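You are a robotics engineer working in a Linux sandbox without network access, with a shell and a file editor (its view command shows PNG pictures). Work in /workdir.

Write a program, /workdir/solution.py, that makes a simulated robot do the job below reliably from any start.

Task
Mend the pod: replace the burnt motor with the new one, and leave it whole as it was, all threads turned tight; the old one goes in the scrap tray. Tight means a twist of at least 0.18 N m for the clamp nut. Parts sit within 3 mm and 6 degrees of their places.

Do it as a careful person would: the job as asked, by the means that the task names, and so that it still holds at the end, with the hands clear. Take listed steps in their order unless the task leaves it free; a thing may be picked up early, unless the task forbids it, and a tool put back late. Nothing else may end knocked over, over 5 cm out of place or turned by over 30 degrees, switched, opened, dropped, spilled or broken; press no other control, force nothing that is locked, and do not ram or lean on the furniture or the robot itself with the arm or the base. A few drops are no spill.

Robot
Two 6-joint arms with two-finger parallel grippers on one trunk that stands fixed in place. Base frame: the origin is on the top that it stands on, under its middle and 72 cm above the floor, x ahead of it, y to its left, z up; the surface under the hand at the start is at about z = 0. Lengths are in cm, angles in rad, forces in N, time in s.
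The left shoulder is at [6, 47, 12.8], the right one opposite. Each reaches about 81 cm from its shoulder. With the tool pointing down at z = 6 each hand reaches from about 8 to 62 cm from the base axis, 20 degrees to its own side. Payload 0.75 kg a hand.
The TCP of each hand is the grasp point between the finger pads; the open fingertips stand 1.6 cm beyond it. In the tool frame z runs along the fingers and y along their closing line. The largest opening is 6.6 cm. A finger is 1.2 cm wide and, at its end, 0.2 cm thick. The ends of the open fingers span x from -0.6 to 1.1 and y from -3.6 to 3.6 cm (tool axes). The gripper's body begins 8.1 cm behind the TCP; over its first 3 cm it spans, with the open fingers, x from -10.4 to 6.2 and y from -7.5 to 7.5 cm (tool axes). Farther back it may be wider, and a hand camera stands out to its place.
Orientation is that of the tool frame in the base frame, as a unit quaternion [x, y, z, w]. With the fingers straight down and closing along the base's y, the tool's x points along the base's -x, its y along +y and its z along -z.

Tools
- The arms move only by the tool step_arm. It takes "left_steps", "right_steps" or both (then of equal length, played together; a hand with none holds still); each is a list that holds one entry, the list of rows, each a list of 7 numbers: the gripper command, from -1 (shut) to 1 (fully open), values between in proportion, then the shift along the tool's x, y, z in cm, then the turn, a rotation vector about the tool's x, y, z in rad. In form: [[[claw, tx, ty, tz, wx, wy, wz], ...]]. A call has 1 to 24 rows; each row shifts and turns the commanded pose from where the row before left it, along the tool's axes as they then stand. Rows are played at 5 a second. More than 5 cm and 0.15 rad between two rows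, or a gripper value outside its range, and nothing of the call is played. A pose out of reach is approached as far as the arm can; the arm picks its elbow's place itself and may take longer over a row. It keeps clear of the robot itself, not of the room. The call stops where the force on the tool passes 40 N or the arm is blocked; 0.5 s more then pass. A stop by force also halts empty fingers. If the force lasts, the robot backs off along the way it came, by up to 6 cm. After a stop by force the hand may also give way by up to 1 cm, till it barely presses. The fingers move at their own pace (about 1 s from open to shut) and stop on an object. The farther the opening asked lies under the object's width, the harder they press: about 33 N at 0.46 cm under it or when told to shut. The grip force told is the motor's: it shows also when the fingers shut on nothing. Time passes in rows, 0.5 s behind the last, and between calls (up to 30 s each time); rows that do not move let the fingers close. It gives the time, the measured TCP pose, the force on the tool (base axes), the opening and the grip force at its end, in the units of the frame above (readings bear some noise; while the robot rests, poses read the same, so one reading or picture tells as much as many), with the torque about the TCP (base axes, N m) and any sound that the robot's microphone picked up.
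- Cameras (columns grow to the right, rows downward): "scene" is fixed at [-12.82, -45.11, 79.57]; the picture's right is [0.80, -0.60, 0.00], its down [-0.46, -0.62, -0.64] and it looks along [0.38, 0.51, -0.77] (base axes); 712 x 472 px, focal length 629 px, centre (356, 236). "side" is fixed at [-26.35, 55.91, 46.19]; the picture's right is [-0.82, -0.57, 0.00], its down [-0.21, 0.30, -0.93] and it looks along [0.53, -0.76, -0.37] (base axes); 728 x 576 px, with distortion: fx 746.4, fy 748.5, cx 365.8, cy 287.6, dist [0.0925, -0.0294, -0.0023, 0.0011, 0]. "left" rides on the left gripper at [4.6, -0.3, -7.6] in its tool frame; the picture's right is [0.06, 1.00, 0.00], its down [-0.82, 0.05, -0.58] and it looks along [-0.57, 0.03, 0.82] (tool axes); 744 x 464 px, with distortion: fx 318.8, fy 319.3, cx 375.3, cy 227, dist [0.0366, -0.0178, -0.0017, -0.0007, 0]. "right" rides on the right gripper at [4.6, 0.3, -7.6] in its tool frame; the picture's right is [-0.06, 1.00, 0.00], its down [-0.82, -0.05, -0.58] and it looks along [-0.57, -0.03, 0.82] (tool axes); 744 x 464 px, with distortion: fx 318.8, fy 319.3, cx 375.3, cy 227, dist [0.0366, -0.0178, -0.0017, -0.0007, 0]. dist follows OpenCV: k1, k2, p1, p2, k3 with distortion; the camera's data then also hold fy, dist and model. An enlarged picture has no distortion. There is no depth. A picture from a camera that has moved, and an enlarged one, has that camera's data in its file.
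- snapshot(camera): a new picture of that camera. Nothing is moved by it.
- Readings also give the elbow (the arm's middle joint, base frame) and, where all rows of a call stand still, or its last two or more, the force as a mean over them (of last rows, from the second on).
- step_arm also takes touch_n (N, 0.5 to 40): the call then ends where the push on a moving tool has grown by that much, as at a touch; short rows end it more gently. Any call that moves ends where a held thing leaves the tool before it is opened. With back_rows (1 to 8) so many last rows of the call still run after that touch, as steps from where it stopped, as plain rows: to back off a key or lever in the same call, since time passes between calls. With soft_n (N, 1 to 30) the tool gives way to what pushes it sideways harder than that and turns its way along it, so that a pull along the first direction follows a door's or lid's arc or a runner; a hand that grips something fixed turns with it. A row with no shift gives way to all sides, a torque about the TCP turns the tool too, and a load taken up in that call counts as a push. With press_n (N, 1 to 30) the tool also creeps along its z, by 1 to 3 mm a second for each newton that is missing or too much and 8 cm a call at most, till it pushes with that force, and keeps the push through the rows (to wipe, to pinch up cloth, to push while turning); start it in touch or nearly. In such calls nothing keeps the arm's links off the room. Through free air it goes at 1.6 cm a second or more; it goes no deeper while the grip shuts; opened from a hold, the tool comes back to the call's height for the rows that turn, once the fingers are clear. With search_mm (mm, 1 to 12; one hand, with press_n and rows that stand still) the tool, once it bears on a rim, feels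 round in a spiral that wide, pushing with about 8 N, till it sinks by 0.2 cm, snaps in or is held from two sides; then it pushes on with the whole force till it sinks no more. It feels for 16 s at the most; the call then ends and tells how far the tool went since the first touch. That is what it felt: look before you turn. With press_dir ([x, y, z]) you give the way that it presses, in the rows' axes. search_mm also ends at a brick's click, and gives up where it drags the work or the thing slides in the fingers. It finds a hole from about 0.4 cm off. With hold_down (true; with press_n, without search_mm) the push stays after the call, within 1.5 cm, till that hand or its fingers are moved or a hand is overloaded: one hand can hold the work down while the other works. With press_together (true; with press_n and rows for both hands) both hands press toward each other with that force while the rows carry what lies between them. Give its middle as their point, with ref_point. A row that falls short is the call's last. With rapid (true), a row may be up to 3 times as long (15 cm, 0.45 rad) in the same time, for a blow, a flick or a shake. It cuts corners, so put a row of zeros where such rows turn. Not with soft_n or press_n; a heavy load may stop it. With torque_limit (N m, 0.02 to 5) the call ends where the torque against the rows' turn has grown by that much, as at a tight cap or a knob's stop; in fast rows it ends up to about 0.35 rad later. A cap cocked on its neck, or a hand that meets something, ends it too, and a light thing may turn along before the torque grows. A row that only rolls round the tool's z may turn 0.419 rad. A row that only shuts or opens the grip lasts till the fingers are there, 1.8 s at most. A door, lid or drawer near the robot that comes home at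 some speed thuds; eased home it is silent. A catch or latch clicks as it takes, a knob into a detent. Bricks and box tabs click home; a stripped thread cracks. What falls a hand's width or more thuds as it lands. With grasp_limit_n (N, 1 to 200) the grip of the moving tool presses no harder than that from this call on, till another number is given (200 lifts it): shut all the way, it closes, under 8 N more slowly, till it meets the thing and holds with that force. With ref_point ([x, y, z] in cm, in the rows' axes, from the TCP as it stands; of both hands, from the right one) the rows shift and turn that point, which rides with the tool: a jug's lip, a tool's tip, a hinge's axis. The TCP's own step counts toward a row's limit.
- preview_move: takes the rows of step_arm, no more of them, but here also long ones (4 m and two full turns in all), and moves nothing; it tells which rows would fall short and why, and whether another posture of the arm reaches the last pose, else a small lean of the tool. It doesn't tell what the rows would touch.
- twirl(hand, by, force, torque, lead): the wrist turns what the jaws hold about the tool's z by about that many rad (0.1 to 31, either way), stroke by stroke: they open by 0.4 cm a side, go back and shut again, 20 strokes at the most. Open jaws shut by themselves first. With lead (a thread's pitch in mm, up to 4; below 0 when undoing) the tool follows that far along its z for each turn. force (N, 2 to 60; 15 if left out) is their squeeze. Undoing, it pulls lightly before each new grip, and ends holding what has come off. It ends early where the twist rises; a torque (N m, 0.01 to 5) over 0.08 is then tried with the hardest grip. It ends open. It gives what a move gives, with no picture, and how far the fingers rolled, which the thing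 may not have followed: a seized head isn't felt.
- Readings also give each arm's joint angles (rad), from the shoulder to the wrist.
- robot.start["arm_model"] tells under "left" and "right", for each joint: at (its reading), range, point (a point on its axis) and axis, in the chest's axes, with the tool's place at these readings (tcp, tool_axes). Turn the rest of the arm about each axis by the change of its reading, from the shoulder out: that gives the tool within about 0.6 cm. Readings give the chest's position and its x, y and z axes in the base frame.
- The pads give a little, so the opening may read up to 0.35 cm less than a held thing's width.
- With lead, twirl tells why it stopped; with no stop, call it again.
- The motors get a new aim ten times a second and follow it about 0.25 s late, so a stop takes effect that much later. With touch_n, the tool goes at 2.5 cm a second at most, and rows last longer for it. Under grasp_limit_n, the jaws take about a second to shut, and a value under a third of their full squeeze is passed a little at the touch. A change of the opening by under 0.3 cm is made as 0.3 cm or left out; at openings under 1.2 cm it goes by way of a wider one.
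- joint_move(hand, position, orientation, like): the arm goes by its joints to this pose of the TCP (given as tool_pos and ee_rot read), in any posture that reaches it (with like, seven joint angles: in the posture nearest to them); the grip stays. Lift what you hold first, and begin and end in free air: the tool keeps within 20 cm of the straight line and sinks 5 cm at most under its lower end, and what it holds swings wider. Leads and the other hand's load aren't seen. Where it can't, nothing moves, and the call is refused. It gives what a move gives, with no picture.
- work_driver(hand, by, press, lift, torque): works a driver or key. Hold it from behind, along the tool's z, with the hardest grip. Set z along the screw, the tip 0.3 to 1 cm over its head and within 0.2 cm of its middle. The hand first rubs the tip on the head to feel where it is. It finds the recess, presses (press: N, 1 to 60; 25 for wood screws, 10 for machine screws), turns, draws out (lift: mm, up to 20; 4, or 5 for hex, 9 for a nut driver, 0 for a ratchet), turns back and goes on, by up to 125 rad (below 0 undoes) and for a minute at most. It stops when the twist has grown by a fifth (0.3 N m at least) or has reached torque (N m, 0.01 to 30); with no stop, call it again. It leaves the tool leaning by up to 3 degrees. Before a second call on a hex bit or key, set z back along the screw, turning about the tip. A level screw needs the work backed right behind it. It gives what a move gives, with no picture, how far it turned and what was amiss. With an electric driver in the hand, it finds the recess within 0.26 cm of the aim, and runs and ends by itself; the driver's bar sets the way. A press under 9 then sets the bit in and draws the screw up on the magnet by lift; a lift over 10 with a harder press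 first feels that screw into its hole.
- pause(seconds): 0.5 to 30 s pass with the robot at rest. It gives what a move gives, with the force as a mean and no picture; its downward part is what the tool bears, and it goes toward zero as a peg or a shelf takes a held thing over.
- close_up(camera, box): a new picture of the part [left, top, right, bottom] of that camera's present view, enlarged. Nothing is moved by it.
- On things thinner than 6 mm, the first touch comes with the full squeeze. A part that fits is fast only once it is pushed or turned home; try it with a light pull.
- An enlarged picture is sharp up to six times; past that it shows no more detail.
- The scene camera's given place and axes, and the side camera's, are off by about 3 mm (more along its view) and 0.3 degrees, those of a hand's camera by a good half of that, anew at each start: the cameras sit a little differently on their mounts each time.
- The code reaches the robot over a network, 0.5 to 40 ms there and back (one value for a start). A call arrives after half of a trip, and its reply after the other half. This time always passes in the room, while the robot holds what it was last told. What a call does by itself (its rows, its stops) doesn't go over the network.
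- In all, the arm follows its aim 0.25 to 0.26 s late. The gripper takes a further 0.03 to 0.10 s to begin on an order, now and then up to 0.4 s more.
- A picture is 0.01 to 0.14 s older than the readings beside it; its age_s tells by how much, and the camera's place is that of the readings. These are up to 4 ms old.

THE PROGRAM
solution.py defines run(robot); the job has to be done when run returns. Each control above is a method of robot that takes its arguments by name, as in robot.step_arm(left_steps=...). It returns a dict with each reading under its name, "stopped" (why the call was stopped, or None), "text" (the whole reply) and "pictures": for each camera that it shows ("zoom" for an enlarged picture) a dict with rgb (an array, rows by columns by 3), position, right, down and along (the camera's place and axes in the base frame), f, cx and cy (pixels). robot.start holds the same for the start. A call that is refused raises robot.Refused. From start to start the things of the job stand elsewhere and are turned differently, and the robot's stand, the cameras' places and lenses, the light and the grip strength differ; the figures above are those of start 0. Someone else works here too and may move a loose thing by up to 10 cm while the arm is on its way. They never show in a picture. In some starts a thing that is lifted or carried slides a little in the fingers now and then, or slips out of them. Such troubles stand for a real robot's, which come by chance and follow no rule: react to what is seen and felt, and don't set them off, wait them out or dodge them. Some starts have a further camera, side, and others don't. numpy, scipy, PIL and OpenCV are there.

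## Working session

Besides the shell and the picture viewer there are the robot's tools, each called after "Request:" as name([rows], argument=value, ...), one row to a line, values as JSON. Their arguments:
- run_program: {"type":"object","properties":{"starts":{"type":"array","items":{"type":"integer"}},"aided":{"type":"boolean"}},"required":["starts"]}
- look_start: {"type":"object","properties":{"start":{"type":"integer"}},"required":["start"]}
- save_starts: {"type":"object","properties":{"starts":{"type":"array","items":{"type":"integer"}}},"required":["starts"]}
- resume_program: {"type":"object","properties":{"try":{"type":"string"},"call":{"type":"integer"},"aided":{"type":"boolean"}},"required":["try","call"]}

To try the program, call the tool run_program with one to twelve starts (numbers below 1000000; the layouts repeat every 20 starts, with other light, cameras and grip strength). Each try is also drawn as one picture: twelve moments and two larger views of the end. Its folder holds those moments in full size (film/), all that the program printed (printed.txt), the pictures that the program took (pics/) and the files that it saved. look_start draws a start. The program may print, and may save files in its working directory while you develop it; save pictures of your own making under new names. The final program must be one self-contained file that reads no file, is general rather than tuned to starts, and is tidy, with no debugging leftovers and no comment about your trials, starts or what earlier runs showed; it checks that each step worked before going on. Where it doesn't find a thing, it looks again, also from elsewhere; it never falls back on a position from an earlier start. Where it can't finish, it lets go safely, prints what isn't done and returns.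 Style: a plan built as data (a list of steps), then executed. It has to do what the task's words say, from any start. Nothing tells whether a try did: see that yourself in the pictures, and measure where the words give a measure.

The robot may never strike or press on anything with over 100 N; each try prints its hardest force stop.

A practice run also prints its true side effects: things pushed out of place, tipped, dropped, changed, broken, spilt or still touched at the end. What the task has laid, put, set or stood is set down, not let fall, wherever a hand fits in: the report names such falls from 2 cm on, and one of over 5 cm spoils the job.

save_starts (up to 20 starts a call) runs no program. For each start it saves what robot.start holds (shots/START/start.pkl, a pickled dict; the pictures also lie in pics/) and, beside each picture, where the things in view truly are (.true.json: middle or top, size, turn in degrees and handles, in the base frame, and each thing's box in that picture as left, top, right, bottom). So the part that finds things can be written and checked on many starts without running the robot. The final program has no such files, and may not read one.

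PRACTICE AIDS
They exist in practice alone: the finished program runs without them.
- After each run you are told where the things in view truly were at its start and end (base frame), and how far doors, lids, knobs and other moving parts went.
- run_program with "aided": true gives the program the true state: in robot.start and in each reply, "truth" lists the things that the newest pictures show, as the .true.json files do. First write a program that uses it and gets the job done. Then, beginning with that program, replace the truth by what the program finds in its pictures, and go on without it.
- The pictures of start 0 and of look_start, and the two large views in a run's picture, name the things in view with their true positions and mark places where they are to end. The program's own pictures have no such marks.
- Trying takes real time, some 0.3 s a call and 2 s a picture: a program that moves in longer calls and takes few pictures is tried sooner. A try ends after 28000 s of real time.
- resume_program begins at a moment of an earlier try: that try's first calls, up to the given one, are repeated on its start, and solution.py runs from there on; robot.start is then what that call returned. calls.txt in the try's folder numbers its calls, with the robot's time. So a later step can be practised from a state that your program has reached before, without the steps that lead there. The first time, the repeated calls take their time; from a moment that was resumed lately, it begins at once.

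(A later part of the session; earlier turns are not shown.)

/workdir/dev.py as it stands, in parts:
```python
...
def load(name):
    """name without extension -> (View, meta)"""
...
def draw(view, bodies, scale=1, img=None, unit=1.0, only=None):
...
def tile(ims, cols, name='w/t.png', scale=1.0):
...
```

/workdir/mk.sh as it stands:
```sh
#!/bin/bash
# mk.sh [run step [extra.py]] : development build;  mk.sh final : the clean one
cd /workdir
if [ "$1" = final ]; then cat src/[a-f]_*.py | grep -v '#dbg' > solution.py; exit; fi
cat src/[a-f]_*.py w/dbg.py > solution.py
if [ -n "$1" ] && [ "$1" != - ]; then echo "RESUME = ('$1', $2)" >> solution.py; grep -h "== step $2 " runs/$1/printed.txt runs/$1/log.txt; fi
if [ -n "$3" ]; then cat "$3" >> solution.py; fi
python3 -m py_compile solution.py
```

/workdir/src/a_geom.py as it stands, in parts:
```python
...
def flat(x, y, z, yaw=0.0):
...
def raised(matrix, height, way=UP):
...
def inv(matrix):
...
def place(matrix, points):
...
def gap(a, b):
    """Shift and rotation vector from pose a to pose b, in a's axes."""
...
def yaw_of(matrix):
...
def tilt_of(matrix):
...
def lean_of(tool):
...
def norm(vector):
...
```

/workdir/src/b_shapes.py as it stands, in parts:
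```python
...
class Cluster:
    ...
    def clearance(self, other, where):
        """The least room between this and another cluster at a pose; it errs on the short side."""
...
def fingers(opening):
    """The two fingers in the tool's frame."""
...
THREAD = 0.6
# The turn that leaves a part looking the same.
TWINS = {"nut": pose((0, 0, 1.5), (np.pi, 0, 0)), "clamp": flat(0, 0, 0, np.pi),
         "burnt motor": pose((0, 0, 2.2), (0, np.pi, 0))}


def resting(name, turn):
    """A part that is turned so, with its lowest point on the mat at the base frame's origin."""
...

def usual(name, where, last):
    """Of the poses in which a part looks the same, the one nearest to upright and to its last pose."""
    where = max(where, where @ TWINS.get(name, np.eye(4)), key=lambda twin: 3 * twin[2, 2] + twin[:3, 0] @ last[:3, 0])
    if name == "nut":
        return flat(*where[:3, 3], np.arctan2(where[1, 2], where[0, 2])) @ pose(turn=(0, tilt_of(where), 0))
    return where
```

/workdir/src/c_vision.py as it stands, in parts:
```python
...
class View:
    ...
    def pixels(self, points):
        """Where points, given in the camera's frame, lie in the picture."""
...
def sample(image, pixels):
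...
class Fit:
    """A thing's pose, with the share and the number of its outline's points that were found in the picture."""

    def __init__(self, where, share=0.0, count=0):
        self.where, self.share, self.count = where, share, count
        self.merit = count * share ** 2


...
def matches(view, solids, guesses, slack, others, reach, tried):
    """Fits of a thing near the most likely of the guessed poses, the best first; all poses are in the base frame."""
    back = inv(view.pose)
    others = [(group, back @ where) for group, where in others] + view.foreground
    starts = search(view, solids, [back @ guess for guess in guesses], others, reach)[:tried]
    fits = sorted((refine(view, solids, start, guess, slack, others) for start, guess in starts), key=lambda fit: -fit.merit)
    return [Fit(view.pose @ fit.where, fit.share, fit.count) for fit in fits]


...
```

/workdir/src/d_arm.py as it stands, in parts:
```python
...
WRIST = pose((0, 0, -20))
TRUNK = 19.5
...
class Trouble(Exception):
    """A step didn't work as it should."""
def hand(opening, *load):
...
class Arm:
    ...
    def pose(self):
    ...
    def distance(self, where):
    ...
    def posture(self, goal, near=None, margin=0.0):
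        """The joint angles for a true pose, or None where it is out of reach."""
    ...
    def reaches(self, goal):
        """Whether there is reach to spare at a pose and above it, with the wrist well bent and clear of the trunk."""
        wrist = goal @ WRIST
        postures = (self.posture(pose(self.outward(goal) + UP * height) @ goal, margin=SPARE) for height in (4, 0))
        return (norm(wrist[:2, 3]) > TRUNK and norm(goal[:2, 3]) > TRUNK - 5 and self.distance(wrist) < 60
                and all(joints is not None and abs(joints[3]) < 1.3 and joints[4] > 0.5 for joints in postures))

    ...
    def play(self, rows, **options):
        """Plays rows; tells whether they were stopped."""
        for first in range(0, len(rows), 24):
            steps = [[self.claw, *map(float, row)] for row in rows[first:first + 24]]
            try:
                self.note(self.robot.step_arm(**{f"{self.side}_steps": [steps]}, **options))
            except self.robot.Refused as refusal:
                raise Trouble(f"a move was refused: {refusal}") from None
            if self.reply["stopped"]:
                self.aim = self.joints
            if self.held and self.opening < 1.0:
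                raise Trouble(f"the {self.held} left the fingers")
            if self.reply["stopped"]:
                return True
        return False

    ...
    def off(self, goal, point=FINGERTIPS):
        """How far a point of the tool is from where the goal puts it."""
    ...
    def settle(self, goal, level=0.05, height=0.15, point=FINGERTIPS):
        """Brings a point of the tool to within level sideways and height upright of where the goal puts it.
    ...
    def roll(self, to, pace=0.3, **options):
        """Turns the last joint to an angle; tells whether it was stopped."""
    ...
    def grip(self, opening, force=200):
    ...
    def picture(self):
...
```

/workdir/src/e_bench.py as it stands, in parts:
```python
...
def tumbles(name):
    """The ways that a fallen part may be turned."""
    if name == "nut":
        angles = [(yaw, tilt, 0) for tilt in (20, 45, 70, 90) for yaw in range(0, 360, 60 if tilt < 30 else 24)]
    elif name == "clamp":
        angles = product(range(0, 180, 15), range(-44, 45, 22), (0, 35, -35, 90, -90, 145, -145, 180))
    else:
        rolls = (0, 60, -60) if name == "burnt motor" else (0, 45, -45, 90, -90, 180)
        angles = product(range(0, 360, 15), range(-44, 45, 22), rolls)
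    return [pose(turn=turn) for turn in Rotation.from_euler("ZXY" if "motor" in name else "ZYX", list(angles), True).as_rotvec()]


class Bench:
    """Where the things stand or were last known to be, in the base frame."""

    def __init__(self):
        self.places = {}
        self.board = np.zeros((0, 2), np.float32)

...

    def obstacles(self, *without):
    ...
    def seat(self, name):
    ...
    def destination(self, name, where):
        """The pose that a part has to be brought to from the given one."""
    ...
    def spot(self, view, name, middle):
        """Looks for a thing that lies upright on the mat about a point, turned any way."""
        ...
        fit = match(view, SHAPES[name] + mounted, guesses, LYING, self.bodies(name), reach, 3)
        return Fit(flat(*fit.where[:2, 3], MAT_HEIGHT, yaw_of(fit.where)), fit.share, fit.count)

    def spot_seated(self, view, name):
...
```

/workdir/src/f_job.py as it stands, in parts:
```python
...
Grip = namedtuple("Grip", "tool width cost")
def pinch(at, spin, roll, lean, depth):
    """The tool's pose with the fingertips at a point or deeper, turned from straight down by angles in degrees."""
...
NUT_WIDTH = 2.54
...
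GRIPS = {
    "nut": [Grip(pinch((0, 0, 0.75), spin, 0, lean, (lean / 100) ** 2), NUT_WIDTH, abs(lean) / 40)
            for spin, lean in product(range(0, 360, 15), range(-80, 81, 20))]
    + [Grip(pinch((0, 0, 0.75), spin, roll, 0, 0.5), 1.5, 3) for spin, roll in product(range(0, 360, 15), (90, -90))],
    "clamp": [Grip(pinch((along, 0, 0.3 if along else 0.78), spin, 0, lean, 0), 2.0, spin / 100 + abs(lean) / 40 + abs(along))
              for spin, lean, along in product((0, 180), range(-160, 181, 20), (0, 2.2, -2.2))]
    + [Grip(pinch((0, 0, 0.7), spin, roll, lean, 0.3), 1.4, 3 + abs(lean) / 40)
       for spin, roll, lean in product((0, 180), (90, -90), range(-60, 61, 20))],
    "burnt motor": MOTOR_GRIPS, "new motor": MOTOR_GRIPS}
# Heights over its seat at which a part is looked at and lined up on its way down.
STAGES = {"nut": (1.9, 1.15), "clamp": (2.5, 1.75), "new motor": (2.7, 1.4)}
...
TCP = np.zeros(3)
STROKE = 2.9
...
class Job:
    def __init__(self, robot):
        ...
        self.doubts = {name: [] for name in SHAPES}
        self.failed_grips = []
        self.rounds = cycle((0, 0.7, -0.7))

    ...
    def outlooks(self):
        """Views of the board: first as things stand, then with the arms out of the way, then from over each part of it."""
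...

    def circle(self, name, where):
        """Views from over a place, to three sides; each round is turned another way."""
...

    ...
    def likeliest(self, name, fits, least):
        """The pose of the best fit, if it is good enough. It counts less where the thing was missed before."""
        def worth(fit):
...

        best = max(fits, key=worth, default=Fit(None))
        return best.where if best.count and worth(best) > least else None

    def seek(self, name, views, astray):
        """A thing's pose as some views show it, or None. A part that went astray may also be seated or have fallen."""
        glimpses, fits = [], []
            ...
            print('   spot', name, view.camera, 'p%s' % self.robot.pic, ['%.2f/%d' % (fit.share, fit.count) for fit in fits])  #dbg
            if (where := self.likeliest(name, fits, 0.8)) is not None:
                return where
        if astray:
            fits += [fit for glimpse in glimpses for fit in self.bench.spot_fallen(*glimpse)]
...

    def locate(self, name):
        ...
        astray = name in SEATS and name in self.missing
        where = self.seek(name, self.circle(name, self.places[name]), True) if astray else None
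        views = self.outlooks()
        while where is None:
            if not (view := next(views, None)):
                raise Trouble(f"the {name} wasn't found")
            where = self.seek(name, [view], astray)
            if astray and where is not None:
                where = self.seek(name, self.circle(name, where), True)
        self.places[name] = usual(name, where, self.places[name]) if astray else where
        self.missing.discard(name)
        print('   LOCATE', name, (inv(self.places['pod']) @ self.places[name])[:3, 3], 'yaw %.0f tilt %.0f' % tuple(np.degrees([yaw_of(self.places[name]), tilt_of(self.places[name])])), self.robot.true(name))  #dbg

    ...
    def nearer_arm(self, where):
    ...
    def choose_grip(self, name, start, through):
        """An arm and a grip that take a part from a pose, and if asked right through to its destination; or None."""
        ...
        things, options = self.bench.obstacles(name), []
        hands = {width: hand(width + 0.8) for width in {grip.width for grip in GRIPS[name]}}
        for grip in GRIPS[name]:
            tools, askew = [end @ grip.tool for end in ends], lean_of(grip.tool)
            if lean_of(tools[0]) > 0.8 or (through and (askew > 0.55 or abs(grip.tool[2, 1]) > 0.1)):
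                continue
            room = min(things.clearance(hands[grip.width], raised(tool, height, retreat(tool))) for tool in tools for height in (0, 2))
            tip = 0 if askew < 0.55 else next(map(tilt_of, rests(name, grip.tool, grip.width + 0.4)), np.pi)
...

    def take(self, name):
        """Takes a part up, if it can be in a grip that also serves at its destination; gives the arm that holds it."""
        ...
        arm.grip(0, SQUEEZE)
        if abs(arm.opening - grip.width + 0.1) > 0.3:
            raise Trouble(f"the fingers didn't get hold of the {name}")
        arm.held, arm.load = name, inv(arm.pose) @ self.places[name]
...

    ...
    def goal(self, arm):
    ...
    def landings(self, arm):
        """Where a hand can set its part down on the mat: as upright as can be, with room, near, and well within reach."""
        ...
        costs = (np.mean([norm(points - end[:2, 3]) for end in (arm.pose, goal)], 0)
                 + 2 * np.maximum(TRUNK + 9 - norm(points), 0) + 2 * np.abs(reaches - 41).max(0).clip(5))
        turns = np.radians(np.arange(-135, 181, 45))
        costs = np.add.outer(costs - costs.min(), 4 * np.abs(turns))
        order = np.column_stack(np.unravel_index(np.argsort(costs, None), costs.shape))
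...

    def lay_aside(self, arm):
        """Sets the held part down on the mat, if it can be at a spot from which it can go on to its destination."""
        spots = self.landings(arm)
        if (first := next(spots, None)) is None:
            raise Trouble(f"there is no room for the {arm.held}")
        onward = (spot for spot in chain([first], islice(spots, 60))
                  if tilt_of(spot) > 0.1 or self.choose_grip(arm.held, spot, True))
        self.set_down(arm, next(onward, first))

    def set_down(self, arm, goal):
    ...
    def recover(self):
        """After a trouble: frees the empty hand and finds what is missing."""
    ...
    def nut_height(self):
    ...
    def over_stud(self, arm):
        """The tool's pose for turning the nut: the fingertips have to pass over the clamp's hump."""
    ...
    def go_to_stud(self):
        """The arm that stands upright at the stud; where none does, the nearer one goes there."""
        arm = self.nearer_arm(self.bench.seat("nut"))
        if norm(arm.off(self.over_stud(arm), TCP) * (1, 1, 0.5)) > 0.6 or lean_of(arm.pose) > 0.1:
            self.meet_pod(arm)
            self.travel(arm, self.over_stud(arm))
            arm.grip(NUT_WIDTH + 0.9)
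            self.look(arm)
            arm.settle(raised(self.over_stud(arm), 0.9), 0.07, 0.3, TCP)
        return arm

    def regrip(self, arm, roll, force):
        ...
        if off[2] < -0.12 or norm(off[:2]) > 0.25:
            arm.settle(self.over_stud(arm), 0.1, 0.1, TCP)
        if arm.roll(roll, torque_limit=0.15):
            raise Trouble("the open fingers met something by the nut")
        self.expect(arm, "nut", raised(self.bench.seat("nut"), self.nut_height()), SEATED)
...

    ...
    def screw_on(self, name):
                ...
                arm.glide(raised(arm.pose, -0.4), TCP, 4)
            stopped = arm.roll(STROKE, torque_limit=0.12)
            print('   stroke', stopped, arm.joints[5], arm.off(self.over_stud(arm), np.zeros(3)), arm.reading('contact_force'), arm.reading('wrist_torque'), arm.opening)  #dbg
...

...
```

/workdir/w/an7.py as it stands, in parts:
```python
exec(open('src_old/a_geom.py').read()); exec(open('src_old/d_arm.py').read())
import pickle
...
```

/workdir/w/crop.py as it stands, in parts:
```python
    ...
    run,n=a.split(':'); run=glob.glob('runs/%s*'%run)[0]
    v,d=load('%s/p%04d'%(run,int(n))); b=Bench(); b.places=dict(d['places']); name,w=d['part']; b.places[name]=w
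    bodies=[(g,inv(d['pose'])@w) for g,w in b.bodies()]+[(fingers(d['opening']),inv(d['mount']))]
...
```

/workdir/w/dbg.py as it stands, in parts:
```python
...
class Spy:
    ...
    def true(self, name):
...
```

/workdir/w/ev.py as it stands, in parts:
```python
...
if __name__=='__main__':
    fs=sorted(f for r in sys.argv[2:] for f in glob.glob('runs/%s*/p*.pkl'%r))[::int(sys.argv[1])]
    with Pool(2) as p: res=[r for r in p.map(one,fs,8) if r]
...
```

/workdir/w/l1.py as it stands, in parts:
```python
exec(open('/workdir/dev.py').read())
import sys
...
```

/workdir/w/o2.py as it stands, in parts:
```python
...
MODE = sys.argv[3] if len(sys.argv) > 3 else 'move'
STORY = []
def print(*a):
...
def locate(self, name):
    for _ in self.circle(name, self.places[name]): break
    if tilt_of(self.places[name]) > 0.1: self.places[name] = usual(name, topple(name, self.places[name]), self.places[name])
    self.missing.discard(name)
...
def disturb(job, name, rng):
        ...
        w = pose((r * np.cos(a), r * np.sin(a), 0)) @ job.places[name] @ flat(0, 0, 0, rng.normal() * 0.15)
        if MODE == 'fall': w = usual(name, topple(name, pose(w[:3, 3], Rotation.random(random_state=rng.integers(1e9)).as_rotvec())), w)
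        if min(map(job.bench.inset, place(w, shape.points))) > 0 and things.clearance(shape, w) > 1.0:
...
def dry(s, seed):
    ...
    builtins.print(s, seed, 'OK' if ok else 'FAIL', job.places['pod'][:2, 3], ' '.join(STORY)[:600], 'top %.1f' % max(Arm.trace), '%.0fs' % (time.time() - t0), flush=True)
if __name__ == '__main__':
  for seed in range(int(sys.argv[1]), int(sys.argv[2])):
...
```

```bash
cd /workdir && grep -B9 "LOCATE new motor" runs/027_start154/log.txt | grep -v -e fallen -e "glide off" -e "travel off" | sed -e 's/  */ /g' | cut -c1-120 | head -30; cat > w/s1.py <<'E'
exec(open('/workdir/dev.py').read())
import sys
name=sys.argv[1]; ims=[]
for a in sys.argv[2:]:
    run,n=a.split(':'); run=glob.glob('runs/%s*'%run)[0]
    v,d=load('%s/p%04d'%(run,int(n))); b=Bench(); b.places=dict(d['places']); v.pose=d['pose']; v.foreground=[(fingers(d['opening']),inv(d['mount']))]
    f=b.spot_seated(v,name); w=f.where if f.count else b.seat(name); b.places[name]=w
    print(a,'%.2f/%d'%(f.share,f.count),gap(b.seat(name),w))
    bodies=[(g,inv(d['pose'])@w) for g,w in b.bodies()]+v.foreground
    S=3; k=1+list(b.places).index(name)
    im=draw(v,bodies,S,only=[k]); c=v.pixels(place(inv(d['pose'])@w,[0,0,1]))*S
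    im=cv2.getRectSubPix(im,(520,460),(float(c[0]),float(c[1]))); cv2.putText(im,a,(10,30),0,1,(0,255,255),2); ims.append(im)
tile(ims,3)
E
python3 w/s1.py "new motor" 027_start145:260 027_start145:263 027_start145:268 027_start154:290 027_start154:293 027_start145:409
```

```text
== step 0 find the pod, the tray and the new motor (call 0, 0 s, real 0 s)
 spot pod scene p1 ['0.92/245']
 LOCATE pod [0. 0. 0.] yaw -0 tilt 0 
 spot tray scene p2 ['1.00/72']
 LOCATE tray [-0.5 19.53 0. ] yaw 177 tilt 0 true [-0.5 19.5 1.2] yaw 0.0 tilt 0
 spot new motor scene p10 ['0.91/52', '0.27/28', '0.33/20', '0.76/44', '0.13/11', '0.30/26', '0.29/10']
 LOCATE new motor [ -3.64 -18.43 0. ] yaw 90 tilt 0 true [ -3.8 -18.5 1.1] yaw 90.0 tilt 0
--
 LOCATE new motor [ 1.06 -0.58 2.92] yaw -0 tilt 108 true [ 0. -0.5 2.5] yaw 0.0 tilt 0
Trouble: fit the new motor: no hand can get at the new motor
 look p290 l 0.89/318 tcp [ 0.98 -0.61 10.86] yaw -68 err [-0.49 -1.52 -0.31] [-0.35 -3.42 -2.2 ] w 6.59
 spot new motor left p290 ['0.14/10', '0.21/8', '0.44/21', '0.20/14', '0.00/0', '0.45/21', '0.26/11', '0.49/26', '0.65/3
 look p293 l 0.93/313 tcp [ 1.26 -0.7 10.96] yaw 53 err [-0.49 -1.45 -0.28] [-0.28 -3.53 -2.13] w 6.59
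 spot new motor left p294 ['0.14/10', '0.21/8', '0.44/21', '0.20/14', '0.00/0', '0.45/21', '0.26/11', '0.49/26', '0.65/3
 LOCATE new motor [-0.02 -0.58 1.45] yaw -0 tilt 0 true [ 0. -0.5 2.5] yaw 0.0 tilt 0
027_start145:260 0.60/27 [ 0.054  0.014 -0.045 -0.002  0.002  0.005]
027_start145:263 0.78/42 [ 0.055 -0.01   0.114 -0.005  0.002  0.002]
027_start145:268 0.63/36 [ 0.029 -0.001 -0.074  0.001  0.002  0.002]
027_start154:290 0.65/37 [-0.01  -0.01  -0.037  0.003 -0.    -0.009]
027_start154:293 0.85/47 [-0.023  0.021  0.052 -0.002 -0.001 -0.002]
027_start145:409 0.47/33 [-0.055 -0.127 -0.082  0.012 -0.003  0.014]
```

View /workdir/w/t.png

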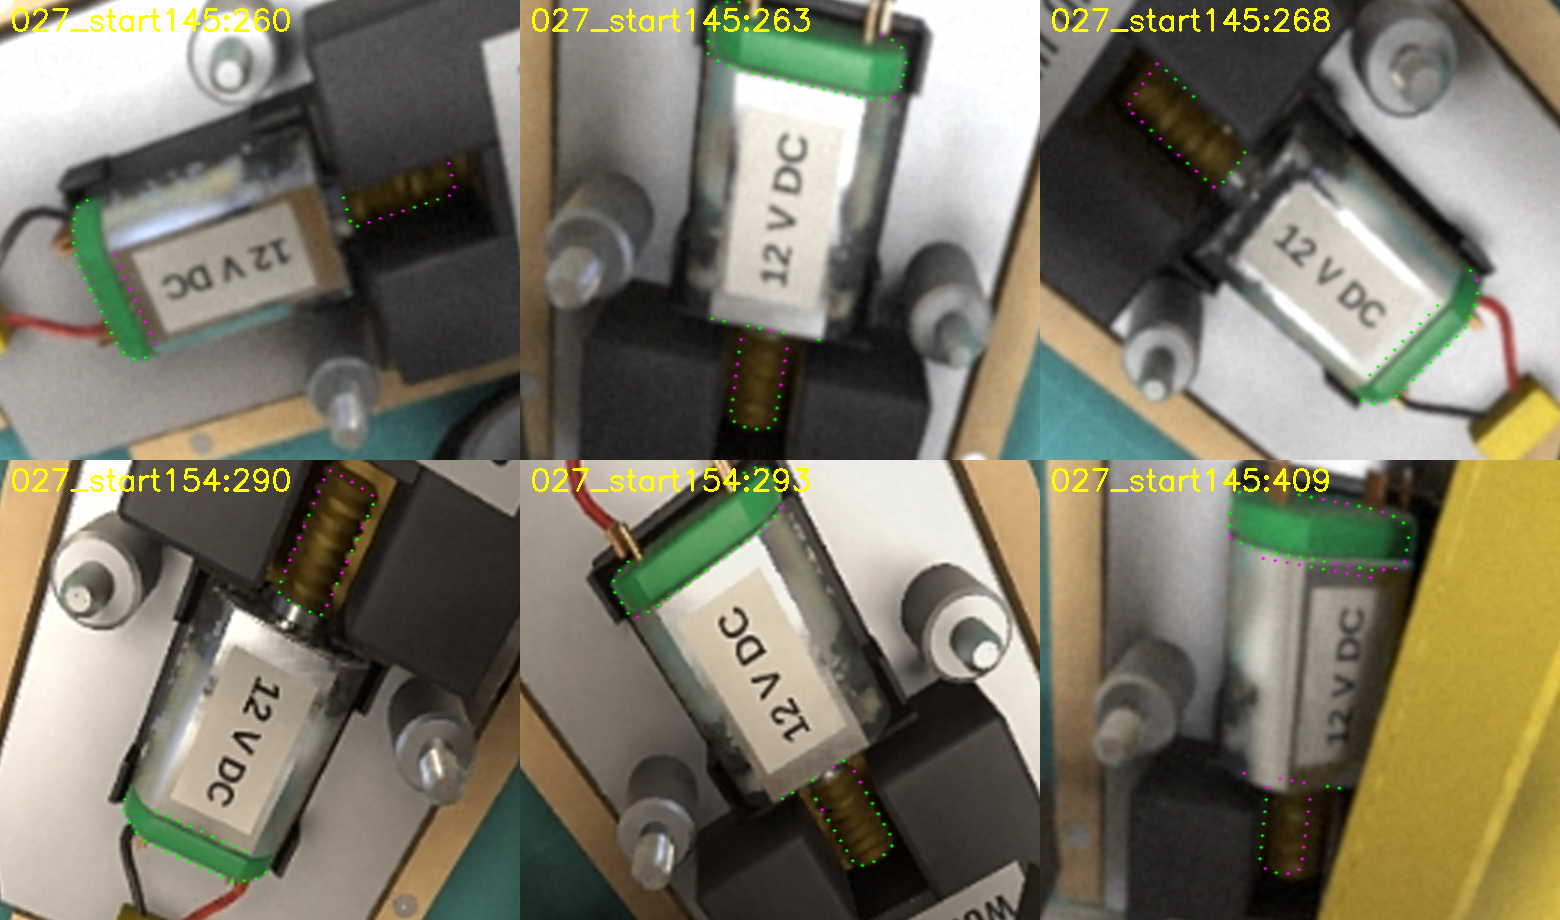

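```bash
cd /workdir && cp -r src w/src_027 && python3 - <<'E'
import re
def sub(path, old, new, count=1):
    s=open(path).read(); assert s.count(old)>=1, (path, old); open(path,'w').write(s.replace(old,new,count))
B,C,D,E_,F=['src/'+n for n in ('b_shapes.py','c_vision.py','d_arm.py','e_bench.py','f_job.py')]
# usual moves to the bench and reads the label
s=open(B).read(); i=s.index('\n\ndef usual('); open(B,'w').write(s[:i])
sub(B,'''# The turn that leaves a part looking the same.
TWINS = {"nut": pose((0, 0, 1.5), (np.pi, 0, 0)), "clamp": flat(0, 0, 0, np.pi),
         "burnt motor": pose((0, 0, 2.2), (0, np.pi, 0))}
''','''# The turn that leaves a part's outline the same.
TWINS = {"nut": pose((0, 0, 1.5), (np.pi, 0, 0)), "clamp": flat(0, 0, 0, np.pi),
         "burnt motor": pose((0, 0, 2.2), (0, np.pi, 0)), "new motor": pose((0, 0, 2.2), (0, np.pi, 0))}
# Lines along the print on the new motor's label.
PRINT = np.array([[(x, y, 2.22) for y in np.linspace(-1.6, 0.4, 41)] for x in (-0.15, 0, 0.15)])
''')
sub(C,'''    """A thing's pose, with the share and the number of its outline's points that were found in the picture."""

    def __init__(self, where, share=0.0, count=0):
        self.where, self.share, self.count = where, share, count
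''','''    """A thing's pose, with the share and the number of its outline's points that were found in a view."""

    def __init__(self, where, share=0.0, count=0, view=None):
        self.where, self.share, self.count, self.view = where, share, count, view
''')
sub(C,'return [Fit(view.pose @ fit.where, fit.share, fit.count) for fit in fits]','return [Fit(view.pose @ fit.where, fit.share, fit.count, view) for fit in fits]')
sub(E_,'''class Bench:
''','''def rolled_to_label(view, where):
    """The new motor's pose with the label where its print shows; where none shows, the label faces away."""
    def facing(trial):
        sight = view.pose[:3, 3] - trial[:3, 3]
        return trial[:3, 2] @ sight / norm(sight)

    def strokes(trial):
        changes = np.diff(sample(view.tones, view.pixels(place(inv(view.pose) @ trial, PRINT)))[..., 0])
        return (np.abs(changes).sum(1) - np.abs(changes.sum(1))).mean() * (facing(trial) > 0.25)

    trials = [where @ pose((0, 0, 1.1), (0, roll, 0)) @ pose((0, 0, -1.1)) for roll in np.radians(np.arange(0, 360, 3))]
    best = max(trials, key=strokes)
    if strokes(best) < 0.9:
        return min(where, where @ TWINS["new motor"], key=facing)
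    return min(best, *trials[::60], key=lambda trial: norm(gap(best, trial)[3:]) + 0.2 * (trial is best))


def usual(name, fit, last):
    """Of the poses in which a part looks as in a fit, the one nearest to upright and to its last pose."""
    if name == "new motor":
        return rolled_to_label(fit.view, fit.where)
    where = max(fit.where, fit.where @ TWINS[name], key=lambda twin: 3 * twin[2, 2] + twin[:3, 0] @ last[:3, 0])
    if name == "nut":
        return flat(*where[:3, 3], np.arctan2(where[1, 2], where[0, 2])) @ pose(turn=(0, tilt_of(where), 0))
    return where


class Bench:
''')
sub(E_,'yaw_of(fit.where)), fit.share, fit.count)','yaw_of(fit.where)), fit.share, fit.count, view)')
sub(E_,'rolls = (0, 60, -60) if name == "burnt motor" else (0, 45, -45, 90, -90, 180)\n        angles = product(range(0, 360, 15), range(-44, 45, 22), rolls)','angles = product(range(0, 360, 15), range(-44, 45, 22), (0, 60, -60))')
sub(F,'''        """The pose of the best fit, if it is good enough. It counts less where the thing was missed before."""''','''        """The best fit, if it is good enough. It counts less where the thing was missed before."""''')
sub(F,'return best.where if best.count and worth(best) > least else None','return best if worth(best) > least else None')
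sub(F,'''max(fits, key=worth, default=Fit(None))''','''max(fits, key=worth, default=Fit(np.eye(4)))''')
sub(F,'''        """A thing's pose as some views show it, or None. A part that went astray may also be seated or have fallen."""''','''        """A thing's fit to one of some views, or None. A part that went astray may also be seated or have fallen."""''')
sub(F,'''            if (where := self.likeliest(name, fits, 0.8)) is not None:
                return where
''','''            if best := self.likeliest(name, fits, 0.8):
                return best
''')
sub(F,'''        where = self.seek(name, self.circle(name, self.places[name]), True) if astray else None
        views = self.outlooks()
        while where is None:
            if not (view := next(views, None)):
                raise Trouble(f"the {name} wasn't found")
            where = self.seek(name, [view], astray)
            if astray and where is not None:
                where = self.seek(name, self.circle(name, where), True)
        self.places[name] = usual(name, where, self.places[name]) if astray else where
''','''        fit = astray and self.seek(name, self.circle(self.places[name]), True)
        views = self.outlooks()
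        while not fit:
            if not (view := next(views, None)):
                raise Trouble(f"the {name} wasn't found")
            fit = self.seek(name, [view], astray)
            if astray and fit:
                fit = self.seek(name, self.circle(fit.where), True)
        self.places[name] = usual(name, fit, self.places[name]) if astray else fit.where
''')
sub(F,'def circle(self, name, where):','def circle(self, where):')
# nothing else may lie between the fingers
sub(F,'''        hands = {width: hand(width + 0.8) for width in {grip.width for grip in GRIPS[name]}}
''','''        hands = {width: (hand(width + 0.8), hand(width)) for width in {grip.width for grip in GRIPS[name]}}
''')
sub(F,'''            if lean_of(tools[0]) > 0.8 or (through and (askew > 0.55 or abs(grip.tool[2, 1]) > 0.1)):
                continue
            room = min(things.clearance(hands[grip.width], raised''','''            opened, shut = hands[grip.width]
            if (lean_of(tools[0]) > 0.8 or (through and (askew > 0.55 or abs(grip.tool[2, 1]) > 0.1))
                    or things.clearance(shut, tools[0]) < -0.25):
                continue
            room = min(things.clearance(opened, raised''')
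sub(F,'''        if abs(arm.opening - grip.width + 0.1) > 0.3:
            raise Trouble(f"the fingers didn't get hold of the {name}")''','''        if not -0.4 < arm.opening - grip.width < 0.1:
            raise Trouble(f"the fingers didn't get hold of the {name} alone")''')
# falling short
sub(D,'''            if self.reply["stopped"]:
                self.aim = self.joints
            if self.held and self.opening < 1.0:
                raise Trouble(f"the {self.held} left the fingers")
''','''            short = "out of reach" in self.reply["text"]
            if self.reply["stopped"] or short:
                self.aim = self.joints
            if self.held and self.opening < 1.0:
                raise Trouble(f"the {self.held} left the fingers")
            if short:
                raise Trouble(f"the {self.side} hand fell short")
''')
sub(D,'return (norm(wrist[:2, 3]) > TRUNK and norm(goal[:2, 3]) > TRUNK - 5 and self.distance(wrist) < 60\n                and all(','return (norm(wrist[:2, 3]) > TRUNK + 8 * np.sin(lean_of(goal)) and norm(goal[:2, 3]) > TRUNK - 5 and self.distance(wrist) < 60\n                and all(')
s=open(F).read().replace('self.failed_grips = []','self.failed_grips, self.failed_spots = [], []'); open(F,'w').write(s)
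sub(F,'''                 + 2 * np.maximum(TRUNK + 9 - norm(points), 0) + 2 * np.abs(reaches - 41).max(0).clip(5))
''','''                 + 2 * np.maximum(TRUNK + 9 - norm(points), 0) + 2 * np.abs(reaches - 41).max(0).clip(5)
                 + 20 * sum(norm(points - spot) < 8 for spot in self.failed_spots))
''')
sub(F,'''        self.set_down(arm, next(onward, first))
''','''        spot = next(onward, first)
        self.failed_spots.append(spot[:2, 3])
        self.set_down(arm, spot)
        self.failed_spots.clear()
''')
# the nut
sub(F,'''        """The arm that stands upright at the stud; where none does, the nearer one goes there."""
        arm = self.nearer_arm(self.bench.seat("nut"))
        if norm(arm.off(self.over_stud(arm), TCP) * (1, 1, 0.5)) > 0.6 or lean_of(arm.pose) > 0.1:
''','''        """The arm that stands upright at the stud with open fingers; where none does, the nearer one goes there."""
        arm = self.nearer_arm(self.bench.seat("nut"))
        if arm.claw == -1 and not arm.held:
            arm.grip(NUT_WIDTH + 0.9)
        if norm(arm.off(self.over_stud(arm), TCP)) > 1.2 or lean_of(arm.pose) > 0.1:
''')
sub(F,'stopped = arm.roll(STROKE, torque_limit=0.12)','stopped = arm.roll(STROKE, 0.3 if self.nut_height() > 0.2 else 0.12, torque_limit=0.12)')
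sub(F,'''        arm.grip(NUT_WIDTH + 0.9)
        arm.roll(-2.7)
''','''        arm.settle(self.over_stud(arm), 0.1, 0.1, TCP)
        arm.roll(-2.7)
''')
E
sed -i 's/self.circle(name, self.places\[name\])/self.circle(self.places[name])/; s/usual(name, topple(name, self.places\[name\]), self.places\[name\])/usual0(name, topple(name, self.places[name]), self.places[name])/; s/w = usual(name, topple/w = usual0(name, topple/' w/o2.py
sed -i 's/^STORY = \[\]/STORY = []\nusual0 = lambda name, w, last: w if name == "new motor" else usual(name, Fit(w), last)/' w/o2.py
cat > w/l2.py <<'E'
exec(open('/workdir/dev.py').read())
rows=[]
for f in sorted(glob.glob('runs/02[5-9]*/p*.pkl')):
    d=pickle.load(open(f,'rb'))
    if d.get('part',[0])[0]!='new motor' or not d.get('truth'): continue
    t=[t for t in d['truth'] if t['name']=='new motor' and 'tilt' in t]
    if not t: continue
    v,d=load(f[:-4]); v.pose=d['pose']; w=d['part'][1]
    r=rolled_to_label(v,w@pose((0,0,1.1),(0,0.9,0))@pose((0,0,-1.1)))
    rows.append((f,t[0]['tilt'],np.degrees(tilt_of(w)),np.degrees(tilt_of(r))))
R=np.array([r[1:] for r in rows]); e=np.abs(R[:,2]-R[:,0]); print(len(R), np.percentile(e,[50,90,95,99]))
for r,x in zip(rows,e):
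    if x>12 or r[1]>10: print(r[0],np.round(r[1:]))
for a in '027_start145:260 027_start145:263 027_start145:268 027_start154:290 027_start154:293 027_start145:409'.split():
    run,n=a.split(':'); v,d=load('runs/%s/p%04d'%(run,int(n))); b=Bench(); b.places=dict(d['places']); v.pose=d['pose']
    f=b.spot_seated(v,'new motor'); print(a, np.degrees(tilt_of(rolled_to_label(v,f.where))), np.degrees(tilt_of(rolled_to_label(v,f.where@pose((0,0,1.1),(0,1.9,0))@pose((0,0,-1.1))))))
E
python3 w/l2.py
```

```text
278 [ 1.109  2.1    2.635 23.914]
runs/026_start102/p0214.pkl [  0.   0. 128.]
runs/027_start140/p0302.pkl [  0.   0. 128.]
runs/027_start145/p0301.pkl [ 68. 119.  67.]
runs/027_start145/p0418.pkl [31.  1. 30.]
runs/027_start145/p0422.pkl [31.  1. 30.]
runs/027_start145/p0446.pkl [31.  4. 27.]
runs/027_start145/p0449.pkl [31.  2. 29.]
runs/027_start145/p0451.pkl [29.  3. 26.]
runs/027_start145/p0461.pkl [28.  5. 28.]
runs/027_start145/p0470.pkl [24.  3. 23.]
runs/027_start145/p0485.pkl [20.  2. 19.]
runs/027_start151/p0224.pkl [ 0.  0. 70.]
027_start145:260 0.1511633285115345 0.9876710755785165
027_start145:263 0.27944576156178774 0.9862897596262579
027_start145:268 0.10149848196090704 0.9506615665034284
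027_start154:290 0.19534567548292542 0.8689131226066207
027_start154:293 0.13396121661504998 0.8305879152442566
027_start145:409 39.16200508943187 38.30019207804737
```

```bash
cd /workdir && grep -A1 "look p214 " runs/026_start102/log.txt | tail -1 | cut -c1-60; grep -A1 "look p302 " runs/027_start140/log.txt | tail -1| cut -c1-60; grep -A1 "look p224 " runs/027_start151/log.txt | tail -1| cut -c1-60; (OMP_NUM_THREADS=1 timeout 500 python3 w/o2.py 0 4 > w/o2a.txt 2>&1 &  OMP_NUM_THREADS=1 timeout 500 python3 w/o2.py 1 5 fall > w/o2b.txt 2>&1; wait); cut -d' ' -f3 w/o2a.txt | sort | uniq -c;  cut -d' ' -f3 w/o2b.txt | sort | uniq -c; head -9 w/o2a.txt | cut -c1-200; grep -h -v OK w/o2a.txt w/o2b.txt | cut -c1-400
```

```text
   sight new motor 0.00/0 moved [-0.  0.  0.] [0. 0. 0.] in 
   sight new motor 0.00/0 moved [ 0.  0. -0.] [-0. -0.  0.] 
   sight new motor 0.01/1 moved [-0.    0.62  0.  ] [-0.02 -
     36 OK
      5 FAIL
     31 OK
0 0 OK [23.7 -6. ] @10,-6 r:cla @5,-13 r:bur(20/20) @-0,20 r:new(10/10) r:cla r:nut top 11.0 2s
1 0 OK [33.7 -6. ] @7,-12 r:cla @8,-18 ~13,-3 r:bur(30/30) ~-9,-1 @-0,20 r:new(10/10) r:cla ~11,-6 r:nut top 11.0 2s
2 0 OK [23.7 -1. ] @8,-8 r:cla @6,-14 l:bur @-0,20 r:new(10/10) r:cla r:nut top 11.0 2s
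5 0 OK [28.7  4. ] @11,12 ~12,0 l:cla @11,17 l:bur ~-9,-5 @-0,20 r:new(20/20) l:cla l:nut ~13,0 top 12.4 2s
6 0 OK [28.7  9. ] @13,10 ~12,-3 l:cla @11,14 l:bur(10/10) @-0,20 r:new(30/30) l:cla l:nut ~13,-3 top 12.3 2s
11 0 OK [28.7 -1. ] @7,-12 r:cla @8,-18 ~13,-3 l:bur ~-9,-5 @-0,20 r:new(10/10) r:cla ~11,-6 r:nut(20/20) top 11.0 2s
14 0 OK [23.7  4. ] @12,10 ~12,-3 l:cla @12,16 l:bur @-0,20 r:new(20/20) l:cla l:nut ~13,-3 top 12.3 2s
16 0 OK [28.7 -6. ] @9,-8 r:cla @7,-14 r:bur(30/30) @-0,20 r:new(10/10) r:cla r:nut top 11.0 2s
17 0 OK [33.7 -1. ] @3,-13 ~11,-6 r:cla @8,-19 ~10,-8 l:bur ~-9,-1 @-0,20 r:new(20/20) r:cla ~10,-8 r:nut(20/20) ~12,-3 top 11.0 2s
11 2 FAIL [28.7 -1. ] @7,-12 r:cla @8,-18 ~13,-3 l:bur ~-9,-5 @-0,20 <new -9,-11 t180> r:new(20/160) @-4,-14[tilt 117 lean 43] r:new(44/160) @-4,-14[tilt 117 lean 43] r:new(44/160) @-4,-14[tilt 117 lean 43] r:new(44/160) @-4,-14[tilt 117 lean 43] r:new(44/160) @-4,-14[tilt 117 lean 43] !no hand can bring the new motor to its place r:new(44/160) @-4,-14[tilt 117 lean 43] r:new(44/160) @-4,-14[tilt 
2 3 FAIL [23.7 -1. ] @8,-8 r:cla @6,-14 l:bur @-0,20 <new -3,-27 t90> !no hand can get at the new motor !no hand can get at the new motor !no hand can get at the new motor !no hand can get at the new motor !no hand can get at the new motor !no hand can get at the new motor !no hand can get at the new motor !no hand can get at the new motor <cla 4,-24 t0> <nut 15,-10 t90> top 11.0 1s
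6 3 FAIL [28.7  9. ] @13,10 ~12,-3 l:cla @11,14 l:bur(10/10) @-0,20 <new 2,-16 t180> r:new(20/160) @-0,-13[tilt 117 lean 43] r:new(44/160) @-0,-14[tilt 117 lean 43] r:new(44/160) @-0,-14[tilt 117 lean 43] r:new(44/160) @-0,-14[tilt 117 lean 43] r:new(44/160) @-0,-14[tilt 117 lean 43] !no hand can bring the new motor to its place r:new(44/160) @-0,-14[tilt 117 lean 43] r:new(44/160) @-0,-14[tilt 11
0 4 FAIL [23.7 -6. ] @10,-6 r:cla @5,-13 r:bur(20/20) @-0,20 <new -6,-13 t133> r:new(27/160) @-4,-16[tilt 117 lean 43] r:new(44/160) @-4,-16[tilt 117 lean 43] r:new(44/160) @-4,-16[tilt 117 lean 43] r:new(44/160) @-4,-16[tilt 117 lean 43] r:new(44/160) @-4,-16[tilt 117 lean 43] !no hand can bring the new motor to its place r:new(44/160) @-4,-16[tilt 117 lean 43] r:new(44/160) @-4,-16[tilt 117 lean
6 4 FAIL [28.7  9. ] @13,10 ~12,-3 l:cla @11,14 l:bur(10/10) @-0,20 <new 0,-17 t180> r:new(20/160) @1,-14[tilt 117 lean 43] l:new(26/90) @13,0[tilt 47 lean 43] ~4,-11 l:new(7/40) @13,0[tilt 6 lean 34] l:new(10/10) ~10,-6 <cla 10,22 t180> l:cla(40/140) @10,20[tilt 88 lean 52] l:cla(20/160) @10,18[tilt 108 lean 52] l:cla(20/160) @13,28[tilt 91 lean 69] l:cla(40/140) @11,23[tilt 88 lean 52] l:cla(40/
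```

```bash
cd /workdir && cat > w/t1.py <<'E'
import sys; sys.argv=['x','0','0','fall']
exec(open('/workdir/w/o2.py').read().replace("if __name__ == '__main__':","if 0:"))
J=[]
_j=job_at
def job_at(s):
    J.append(_j(s)); return J[-1]
att=Job.attempt
def attempt(self,title,step,*t):
    r=att(self,title,step,*t)
    if not r: raise SystemError
    return r
Job.attempt=attempt
try: dry(11,2)
except SystemError: pass
job=J[0]; name='new motor'; w=job.places[name]; P=builtins.print
P(w.round(2)); things=job.bench.obstacles(name)
for g in GRIPS[name]:
    t=w@g.tool
    if lean_of(t)<0.8: P('askew %.0f lean %.0f open %.2f shut %.2f'%(np.degrees(lean_of(g.tool)),np.degrees(lean_of(t)),things.clearance(hand(g.width+.8),t),things.clearance(hand(g.width),t)),[a.reaches(t) for a in job.arms],(t@WRIST)[:3,3].round(0), norm((t@WRIST)[:2,3]).round(1), job.arms[1].posture(t))
E
python3 w/t1.py
```

```text
[[ -0.19  -0.9   -0.4   24.2 ]
 [ -0.39   0.44  -0.81 -15.49]
 [  0.9   -0.    -0.44   3.86]
 [  0.     0.     0.     1.  ]]
askew 90 lean 26 open 0.21 shut 0.38 [np.False_, False] [ 21. -25.  22.] 32.4 [ 0.98 -0.05  2.38  0.15  0.36 -1.82]
askew 160 lean 44 open -0.16 shut -0.01 [False, True] [31. -4. 19.] 31.4 [ 1.04  0.68  1.37 -0.05  1.86 -1.63]
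askew 90 lean 26 open 0.21 shut 0.38 [np.False_, False] [ 20. -25.  22.] 32.1 [ 1.   -0.05  2.38  0.13  0.36 -1.8 ]
askew 160 lean 44 open -0.16 shut -0.01 [False, True] [31. -3. 19.] 31.1 [ 1.05  0.68  1.37 -0.04  1.86 -1.62]
askew 90 lean 26 open 0.21 shut 0.38 [np.False_, False] [ 20. -25.  22.] 31.7 [ 1.01 -0.05  2.39  0.11  0.36 -1.76]
askew 160 lean 44 open -0.16 shut -0.01 [False, True] [31. -3. 19.] 30.7 [ 1.06  0.67  1.37 -0.04  1.86 -1.62]
askew 90 lean 26 open 0.21 shut 0.38 [np.False_, False] [ 21. -25.  22.] 33.1 [ 0.95 -0.05  2.38  0.19  0.37  1.26]
askew 160 lean 44 open -0.16 shut -0.01 [True, True] [32. -4. 19.] 32.2 [ 1.03  0.68  1.37 -0.06  1.86  1.5 ]
askew 90 lean 26 open 0.21 shut 0.38 [np.False_, False] [ 21. -25.  22.] 32.8 [ 0.97 -0.05  2.38  0.17  0.37  1.28]
askew 160 lean 44 open -0.16 shut -0.01 [True, True] [32. -4. 19.] 31.8 [ 1.04  0.68  1.37 -0.05  1.86  1.5 ]
askew 90 lean 26 open 0.21 shut 0.38 [np.False_, False] [ 21. -25.  22.] 32.4 [ 0.98 -0.05  2.38  0.15  0.36  1.31]
askew 160 lean 44 open -0.16 shut -0.01 [True, True] [31. -4. 19.] 31.4 [ 1.04  0.68  1.37 -0.05  1.86  1.51]
```

```bash
cd /workdir && python3 - <<'E'
def sub(path, old, new, count=1):
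    s=open(path).read(); assert s.count(old)>=1, (path, old); open(path,'w').write(s.replace(old,new,count))
F='src/f_job.py'
sub(F,'''        """Sets the held part down on the mat, if it can be at a spot from which it can go on to its destination."""
        spots = self.landings(arm)
''','''        """Sets the held part down on the mat, if it can be at a spot where it can be taken the right way, or a better one."""
        def promising(spot):
            choice = self.choose_grip(arm.held, spot, tilt_of(spot) < 0.1)
            return choice and lean_of(choice[1].tool) < max(0.55, lean_of(inv(arm.load)) - 0.3)

        spots = self.landings(arm)
''')
sub(F,'''        onward = (spot for spot in chain([first], islice(spots, 60))
                  if tilt_of(spot) > 0.1 or self.choose_grip(arm.held, spot, True))
        spot = next(onward, first)
''','''        spot = next(filter(promising, chain([first], islice(spots, 60))), first)
''')
E
(OMP_NUM_THREADS=1 timeout 560 python3 w/o2.py 1 5 fall > w/o2a.txt 2>&1 &  OMP_NUM_THREADS=1 timeout 560 python3 w/o2.py 5 9 fall > w/o2b.txt 2>&1; wait); cat w/o2a.txt w/o2b.txt | cut -d' ' -f3 | sort | uniq -c; grep -h -v OK w/o2a.txt w/o2b.txt | sed -e 's/.*@-0,20//' | cut -c1-400
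```

```text
      6 FAIL
     66 OK
 <new -3,-27 t90> !no hand can get at the new motor !no hand can get at the new motor !no hand can get at the new motor !no hand can get at the new motor !no hand can get at the new motor !no hand can get at the new motor !no hand can get at the new motor !no hand can get at the new motor <cla 4,-24 t0> <nut 15,-10 t90> top 11.0 1s
 <new 0,-17 t180> r:new(20/160) @1,-14[tilt 117 lean 43] l:new(26/90) @13,0[tilt 47 lean 43] ~4,-11 l:new(7/40) @13,0[tilt 6 lean 34] l:new(10/10) ~10,-6 <cla 10,22 t180> l:cla(40/140) @10,20[tilt 88 lean 52] l:cla(20/160) @10,18[tilt 108 lean 52] l:cla(20/160) @13,28[tilt 91 lean 69] l:cla(40/140) @11,23[tilt 88 lean 52] l:cla(40/140) @10,22[tilt 88 lean 52] !no hand can bring the clamp to its pl
 <new -2,-26 t81> r:new(41/40) @11,-20[tilt 6 lean 34] r:new(10/10) <cla 12,-17 t180> r:cla(20/160) @5,-13[tilt 91 lean 69] r:cla(40/140) @14,-18[tilt 88 lean 52] r:cla(40/140) @3,-13[tilt 88 lean 52] r:cla(40/140) @14,-18[tilt 88 lean 52] r:cla(40/140) @3,-13[tilt 88 lean 52] !no hand can bring the clamp to its place r:cla(40/140) @14,-18[tilt 88 lean 52] r:cla(40/140) @3,-13[tilt 88 lean 52] r:c
 <new -8,-27 t64> r:new(24/40) @9,-4[tilt 6 lean 34] r:new(10/10) <cla 17,22 t61> !no hand can get at the clamp !no hand can get at the clamp !no hand can get at the clamp !no hand can get at the clamp !no hand can get at the clamp !no hand can get at the clamp !no hand can get at the clamp !no hand can get at the clamp <nut 13,3 t90> top 12.3 2s
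 <new -3,-27 t133> r:new(27/160) @-0,-14[tilt 117 lean 43] l:new(26/90) @13,2[tilt 47 lean 43] ~4,-11 l:new(7/40) @14,22[tilt 6 lean 34] ~9,9 l:new(10/10) <cla 14,17 t180> l:cla(20/160) @9,14[tilt 91 lean 69] l:cla(40/140) @12,20[tilt 88 lean 52] l:cla(40/140) @12,20[tilt 88 lean 52] l:cla(40/140) @12,20[tilt 88 lean 52] l:cla(40/140) @12,20[tilt 88 lean 52] !no hand can bring the clamp to its pla
 <new -9,-25 t180> r:new(20/160) @-4,-20[tilt 117 lean 43] r:new(26/90) @-3,-20[tilt 38 lean 52] r:new(18/20) @-3,-19 r:new(20/20) <cla 1,-18 t180> r:cla(40/140) @9,-22[tilt 88 lean 52] r:cla(40/140) @6,-19[tilt 88 lean 52] r:cla(40/140) @9,-22[tilt 88 lean 52] r:cla(40/140) @6,-19[tilt 88 lean 52] r:cla(40/140) @9,-22[tilt 88 lean 52] !no hand can bring the clamp to its place r:cla(40/140) @6,-19
```

```bash
cd /workdir && python3 - <<'E'
def sub(path, old, new, count=1):
    s=open(path).read(); assert s.count(old)>=1, (path, old); open(path,'w').write(s.replace(old,new,count))
F='src/f_job.py'
sub(F,'product((0, 180), range(-160, 181, 20), (0, 2.2, -2.2))]','product((0, 180), range(-100, 101, 20), (0, 2.2, -2.2))]')
sub(F,'''       for spin, roll, lean in product((0, 180), (90, -90), range(-60, 61, 20))],
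''','''       for spin, roll, lean in product((0, 180), (90, -90), range(-60, 61, 20))]
    + [Grip(pinch((0, 0, 0.55), spin, roll, 0, 0), 2.0, 6) for spin, roll in product((0, 180), (179, -179))],
''')
E
(OMP_NUM_THREADS=1 timeout 560 python3 w/o2.py 1 5 fall > w/o2a.txt 2>&1 &  OMP_NUM_THREADS=1 timeout 560 python3 w/o2.py 5 9 fall > w/o2b.txt 2>&1; wait); cat w/o2a.txt w/o2b.txt | cut -d' ' -f3 | sort | uniq -c; grep -h -v OK w/o2a.txt w/o2b.txt | sed -e 's/.*@-0,20//' | cut -c1-300; grep -h -o "<cla [^>]*t180>[^<]*" w/o2a.txt w/o2b.txt | cut -c1-200 | head -5
```

```text
      3 FAIL
     69 OK
 <new -3,-27 t90> !no hand can get at the new motor !no hand can get at the new motor !no hand can get at the new motor !no hand can get at the new motor !no hand can get at the new motor !no hand can get at the new motor !no hand can get at the new motor !no hand can get at the new motor <cla 4,-24
 <new -8,-27 t64> r:new(24/40) @9,-4[tilt 6 lean 34] r:new(10/10) <cla 17,22 t61> !no hand can get at the clamp !no hand can get at the clamp !no hand can get at the clamp !no hand can get at the clamp !no hand can get at the clamp !no hand can get at the clamp !no hand can get at the clamp !no hand
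 <new -9,-18 t180> r:new(20/160) @-1,-13[tilt 117 lean 43] r:new(26/90) @-1,-13[tilt 38 lean 52] r:new(7/40) @-1,-13[tilt 6 lean 34] r:new(20/20) <cla 14,26 t180> !no hand can get at the clamp !no hand can get at the clamp !no hand can get at the clamp !no hand can get at the clamp !no hand can get 
<cla -1,-17 t180> r:cla(1/179) @6,-14[tilt 127 lean 52] r:cla(0/90) @6,-14[tilt 38 lean 52] r:cla 
<cla 16,14 t180> l:cla(1/179) @13,22[tilt 127 lean 52] l:cla(0/90) @11,22[tilt 38 lean 52] l:cla 
<cla 17,21 t180> l:cla(1/179) @10,22[tilt 127 lean 52] l:cla(0/90) @12,23[tilt 47 lean 43] l:cla 
<cla 13,-16 t180> r:cla(1/179) @11,-20[tilt 127 lean 52] r:cla(0/90) @11,-20[tilt 38 lean 52] r:cla 
<cla 10,22 t180> l:cla(1/179) @13,23[tilt 127 lean 52] l:cla(0/90) @13,23[tilt 38 lean 52] l:cla 
```

```bash
cd /workdir && cat > w/flip.py <<'E'

# ---- test harness: the new motor and the clamp are first turned upside down
_label, _fit, _state = rolled_to_label, Job.fit, {}
def _flip_motor(self, name):
    global rolled_to_label
    rolled_to_label = lambda view, where: _label(view, where) @ TWINS['new motor']
    self.missing.add(name); self.recover()
    for _ in range(5):
        if tilt_of(self.places[name]) < 0.3: break
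        self.lay_aside(self.take(name))
    rolled_to_label = _label
    self.missing.add(name); self.recover()
def _flip_clamp(self, name):
    keep = GRIPS[name]
    GRIPS[name] = [Grip(pinch((a, 0, 0.3), 0, 0, l, 0), 2.0, 0) for a in (2.2, -2.2) for l in (40, -40)]
    try: arm = self.take(name)
    finally: GRIPS[name] = keep
    tool = inv(arm.load); sense = np.sign(tool[0, 2])
    best = None
    for s in (1, -1):
        rest = resting(name, pose(turn=(0, s * 1.65, 0)))
        for yaw in np.arange(0, 6.28, 0.3):
            spot = flat(*self.places[name][:2, 3], 0, yaw) @ rest
            if lean_of(spot @ tool) < 1.1 and arm.reaches(spot @ tool) and self.bench.obstacles(name).clearance(hand(3), raised(spot @ tool, 0.6)) > 0.3: best = spot
    if best is None: return self.lay_aside(arm)
    self.set_down(arm, best)
def _fit2(self, name):
    if name not in _state:
        _state[name] = 1
        (_flip_motor if name == 'new motor' else _flip_clamp)(self, name)
        print('FLIPPED', name, self.robot.true(name), 'believed tilt %.0f' % np.degrees(tilt_of(self.places[name])))
    _fit(self, name)
PLAN = [(t, _fit2 if s is _fit else s, *r) for t, s, *r in PLAN]
E
./mk.sh - 0 w/flip.py
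```

```text
(no output)
```

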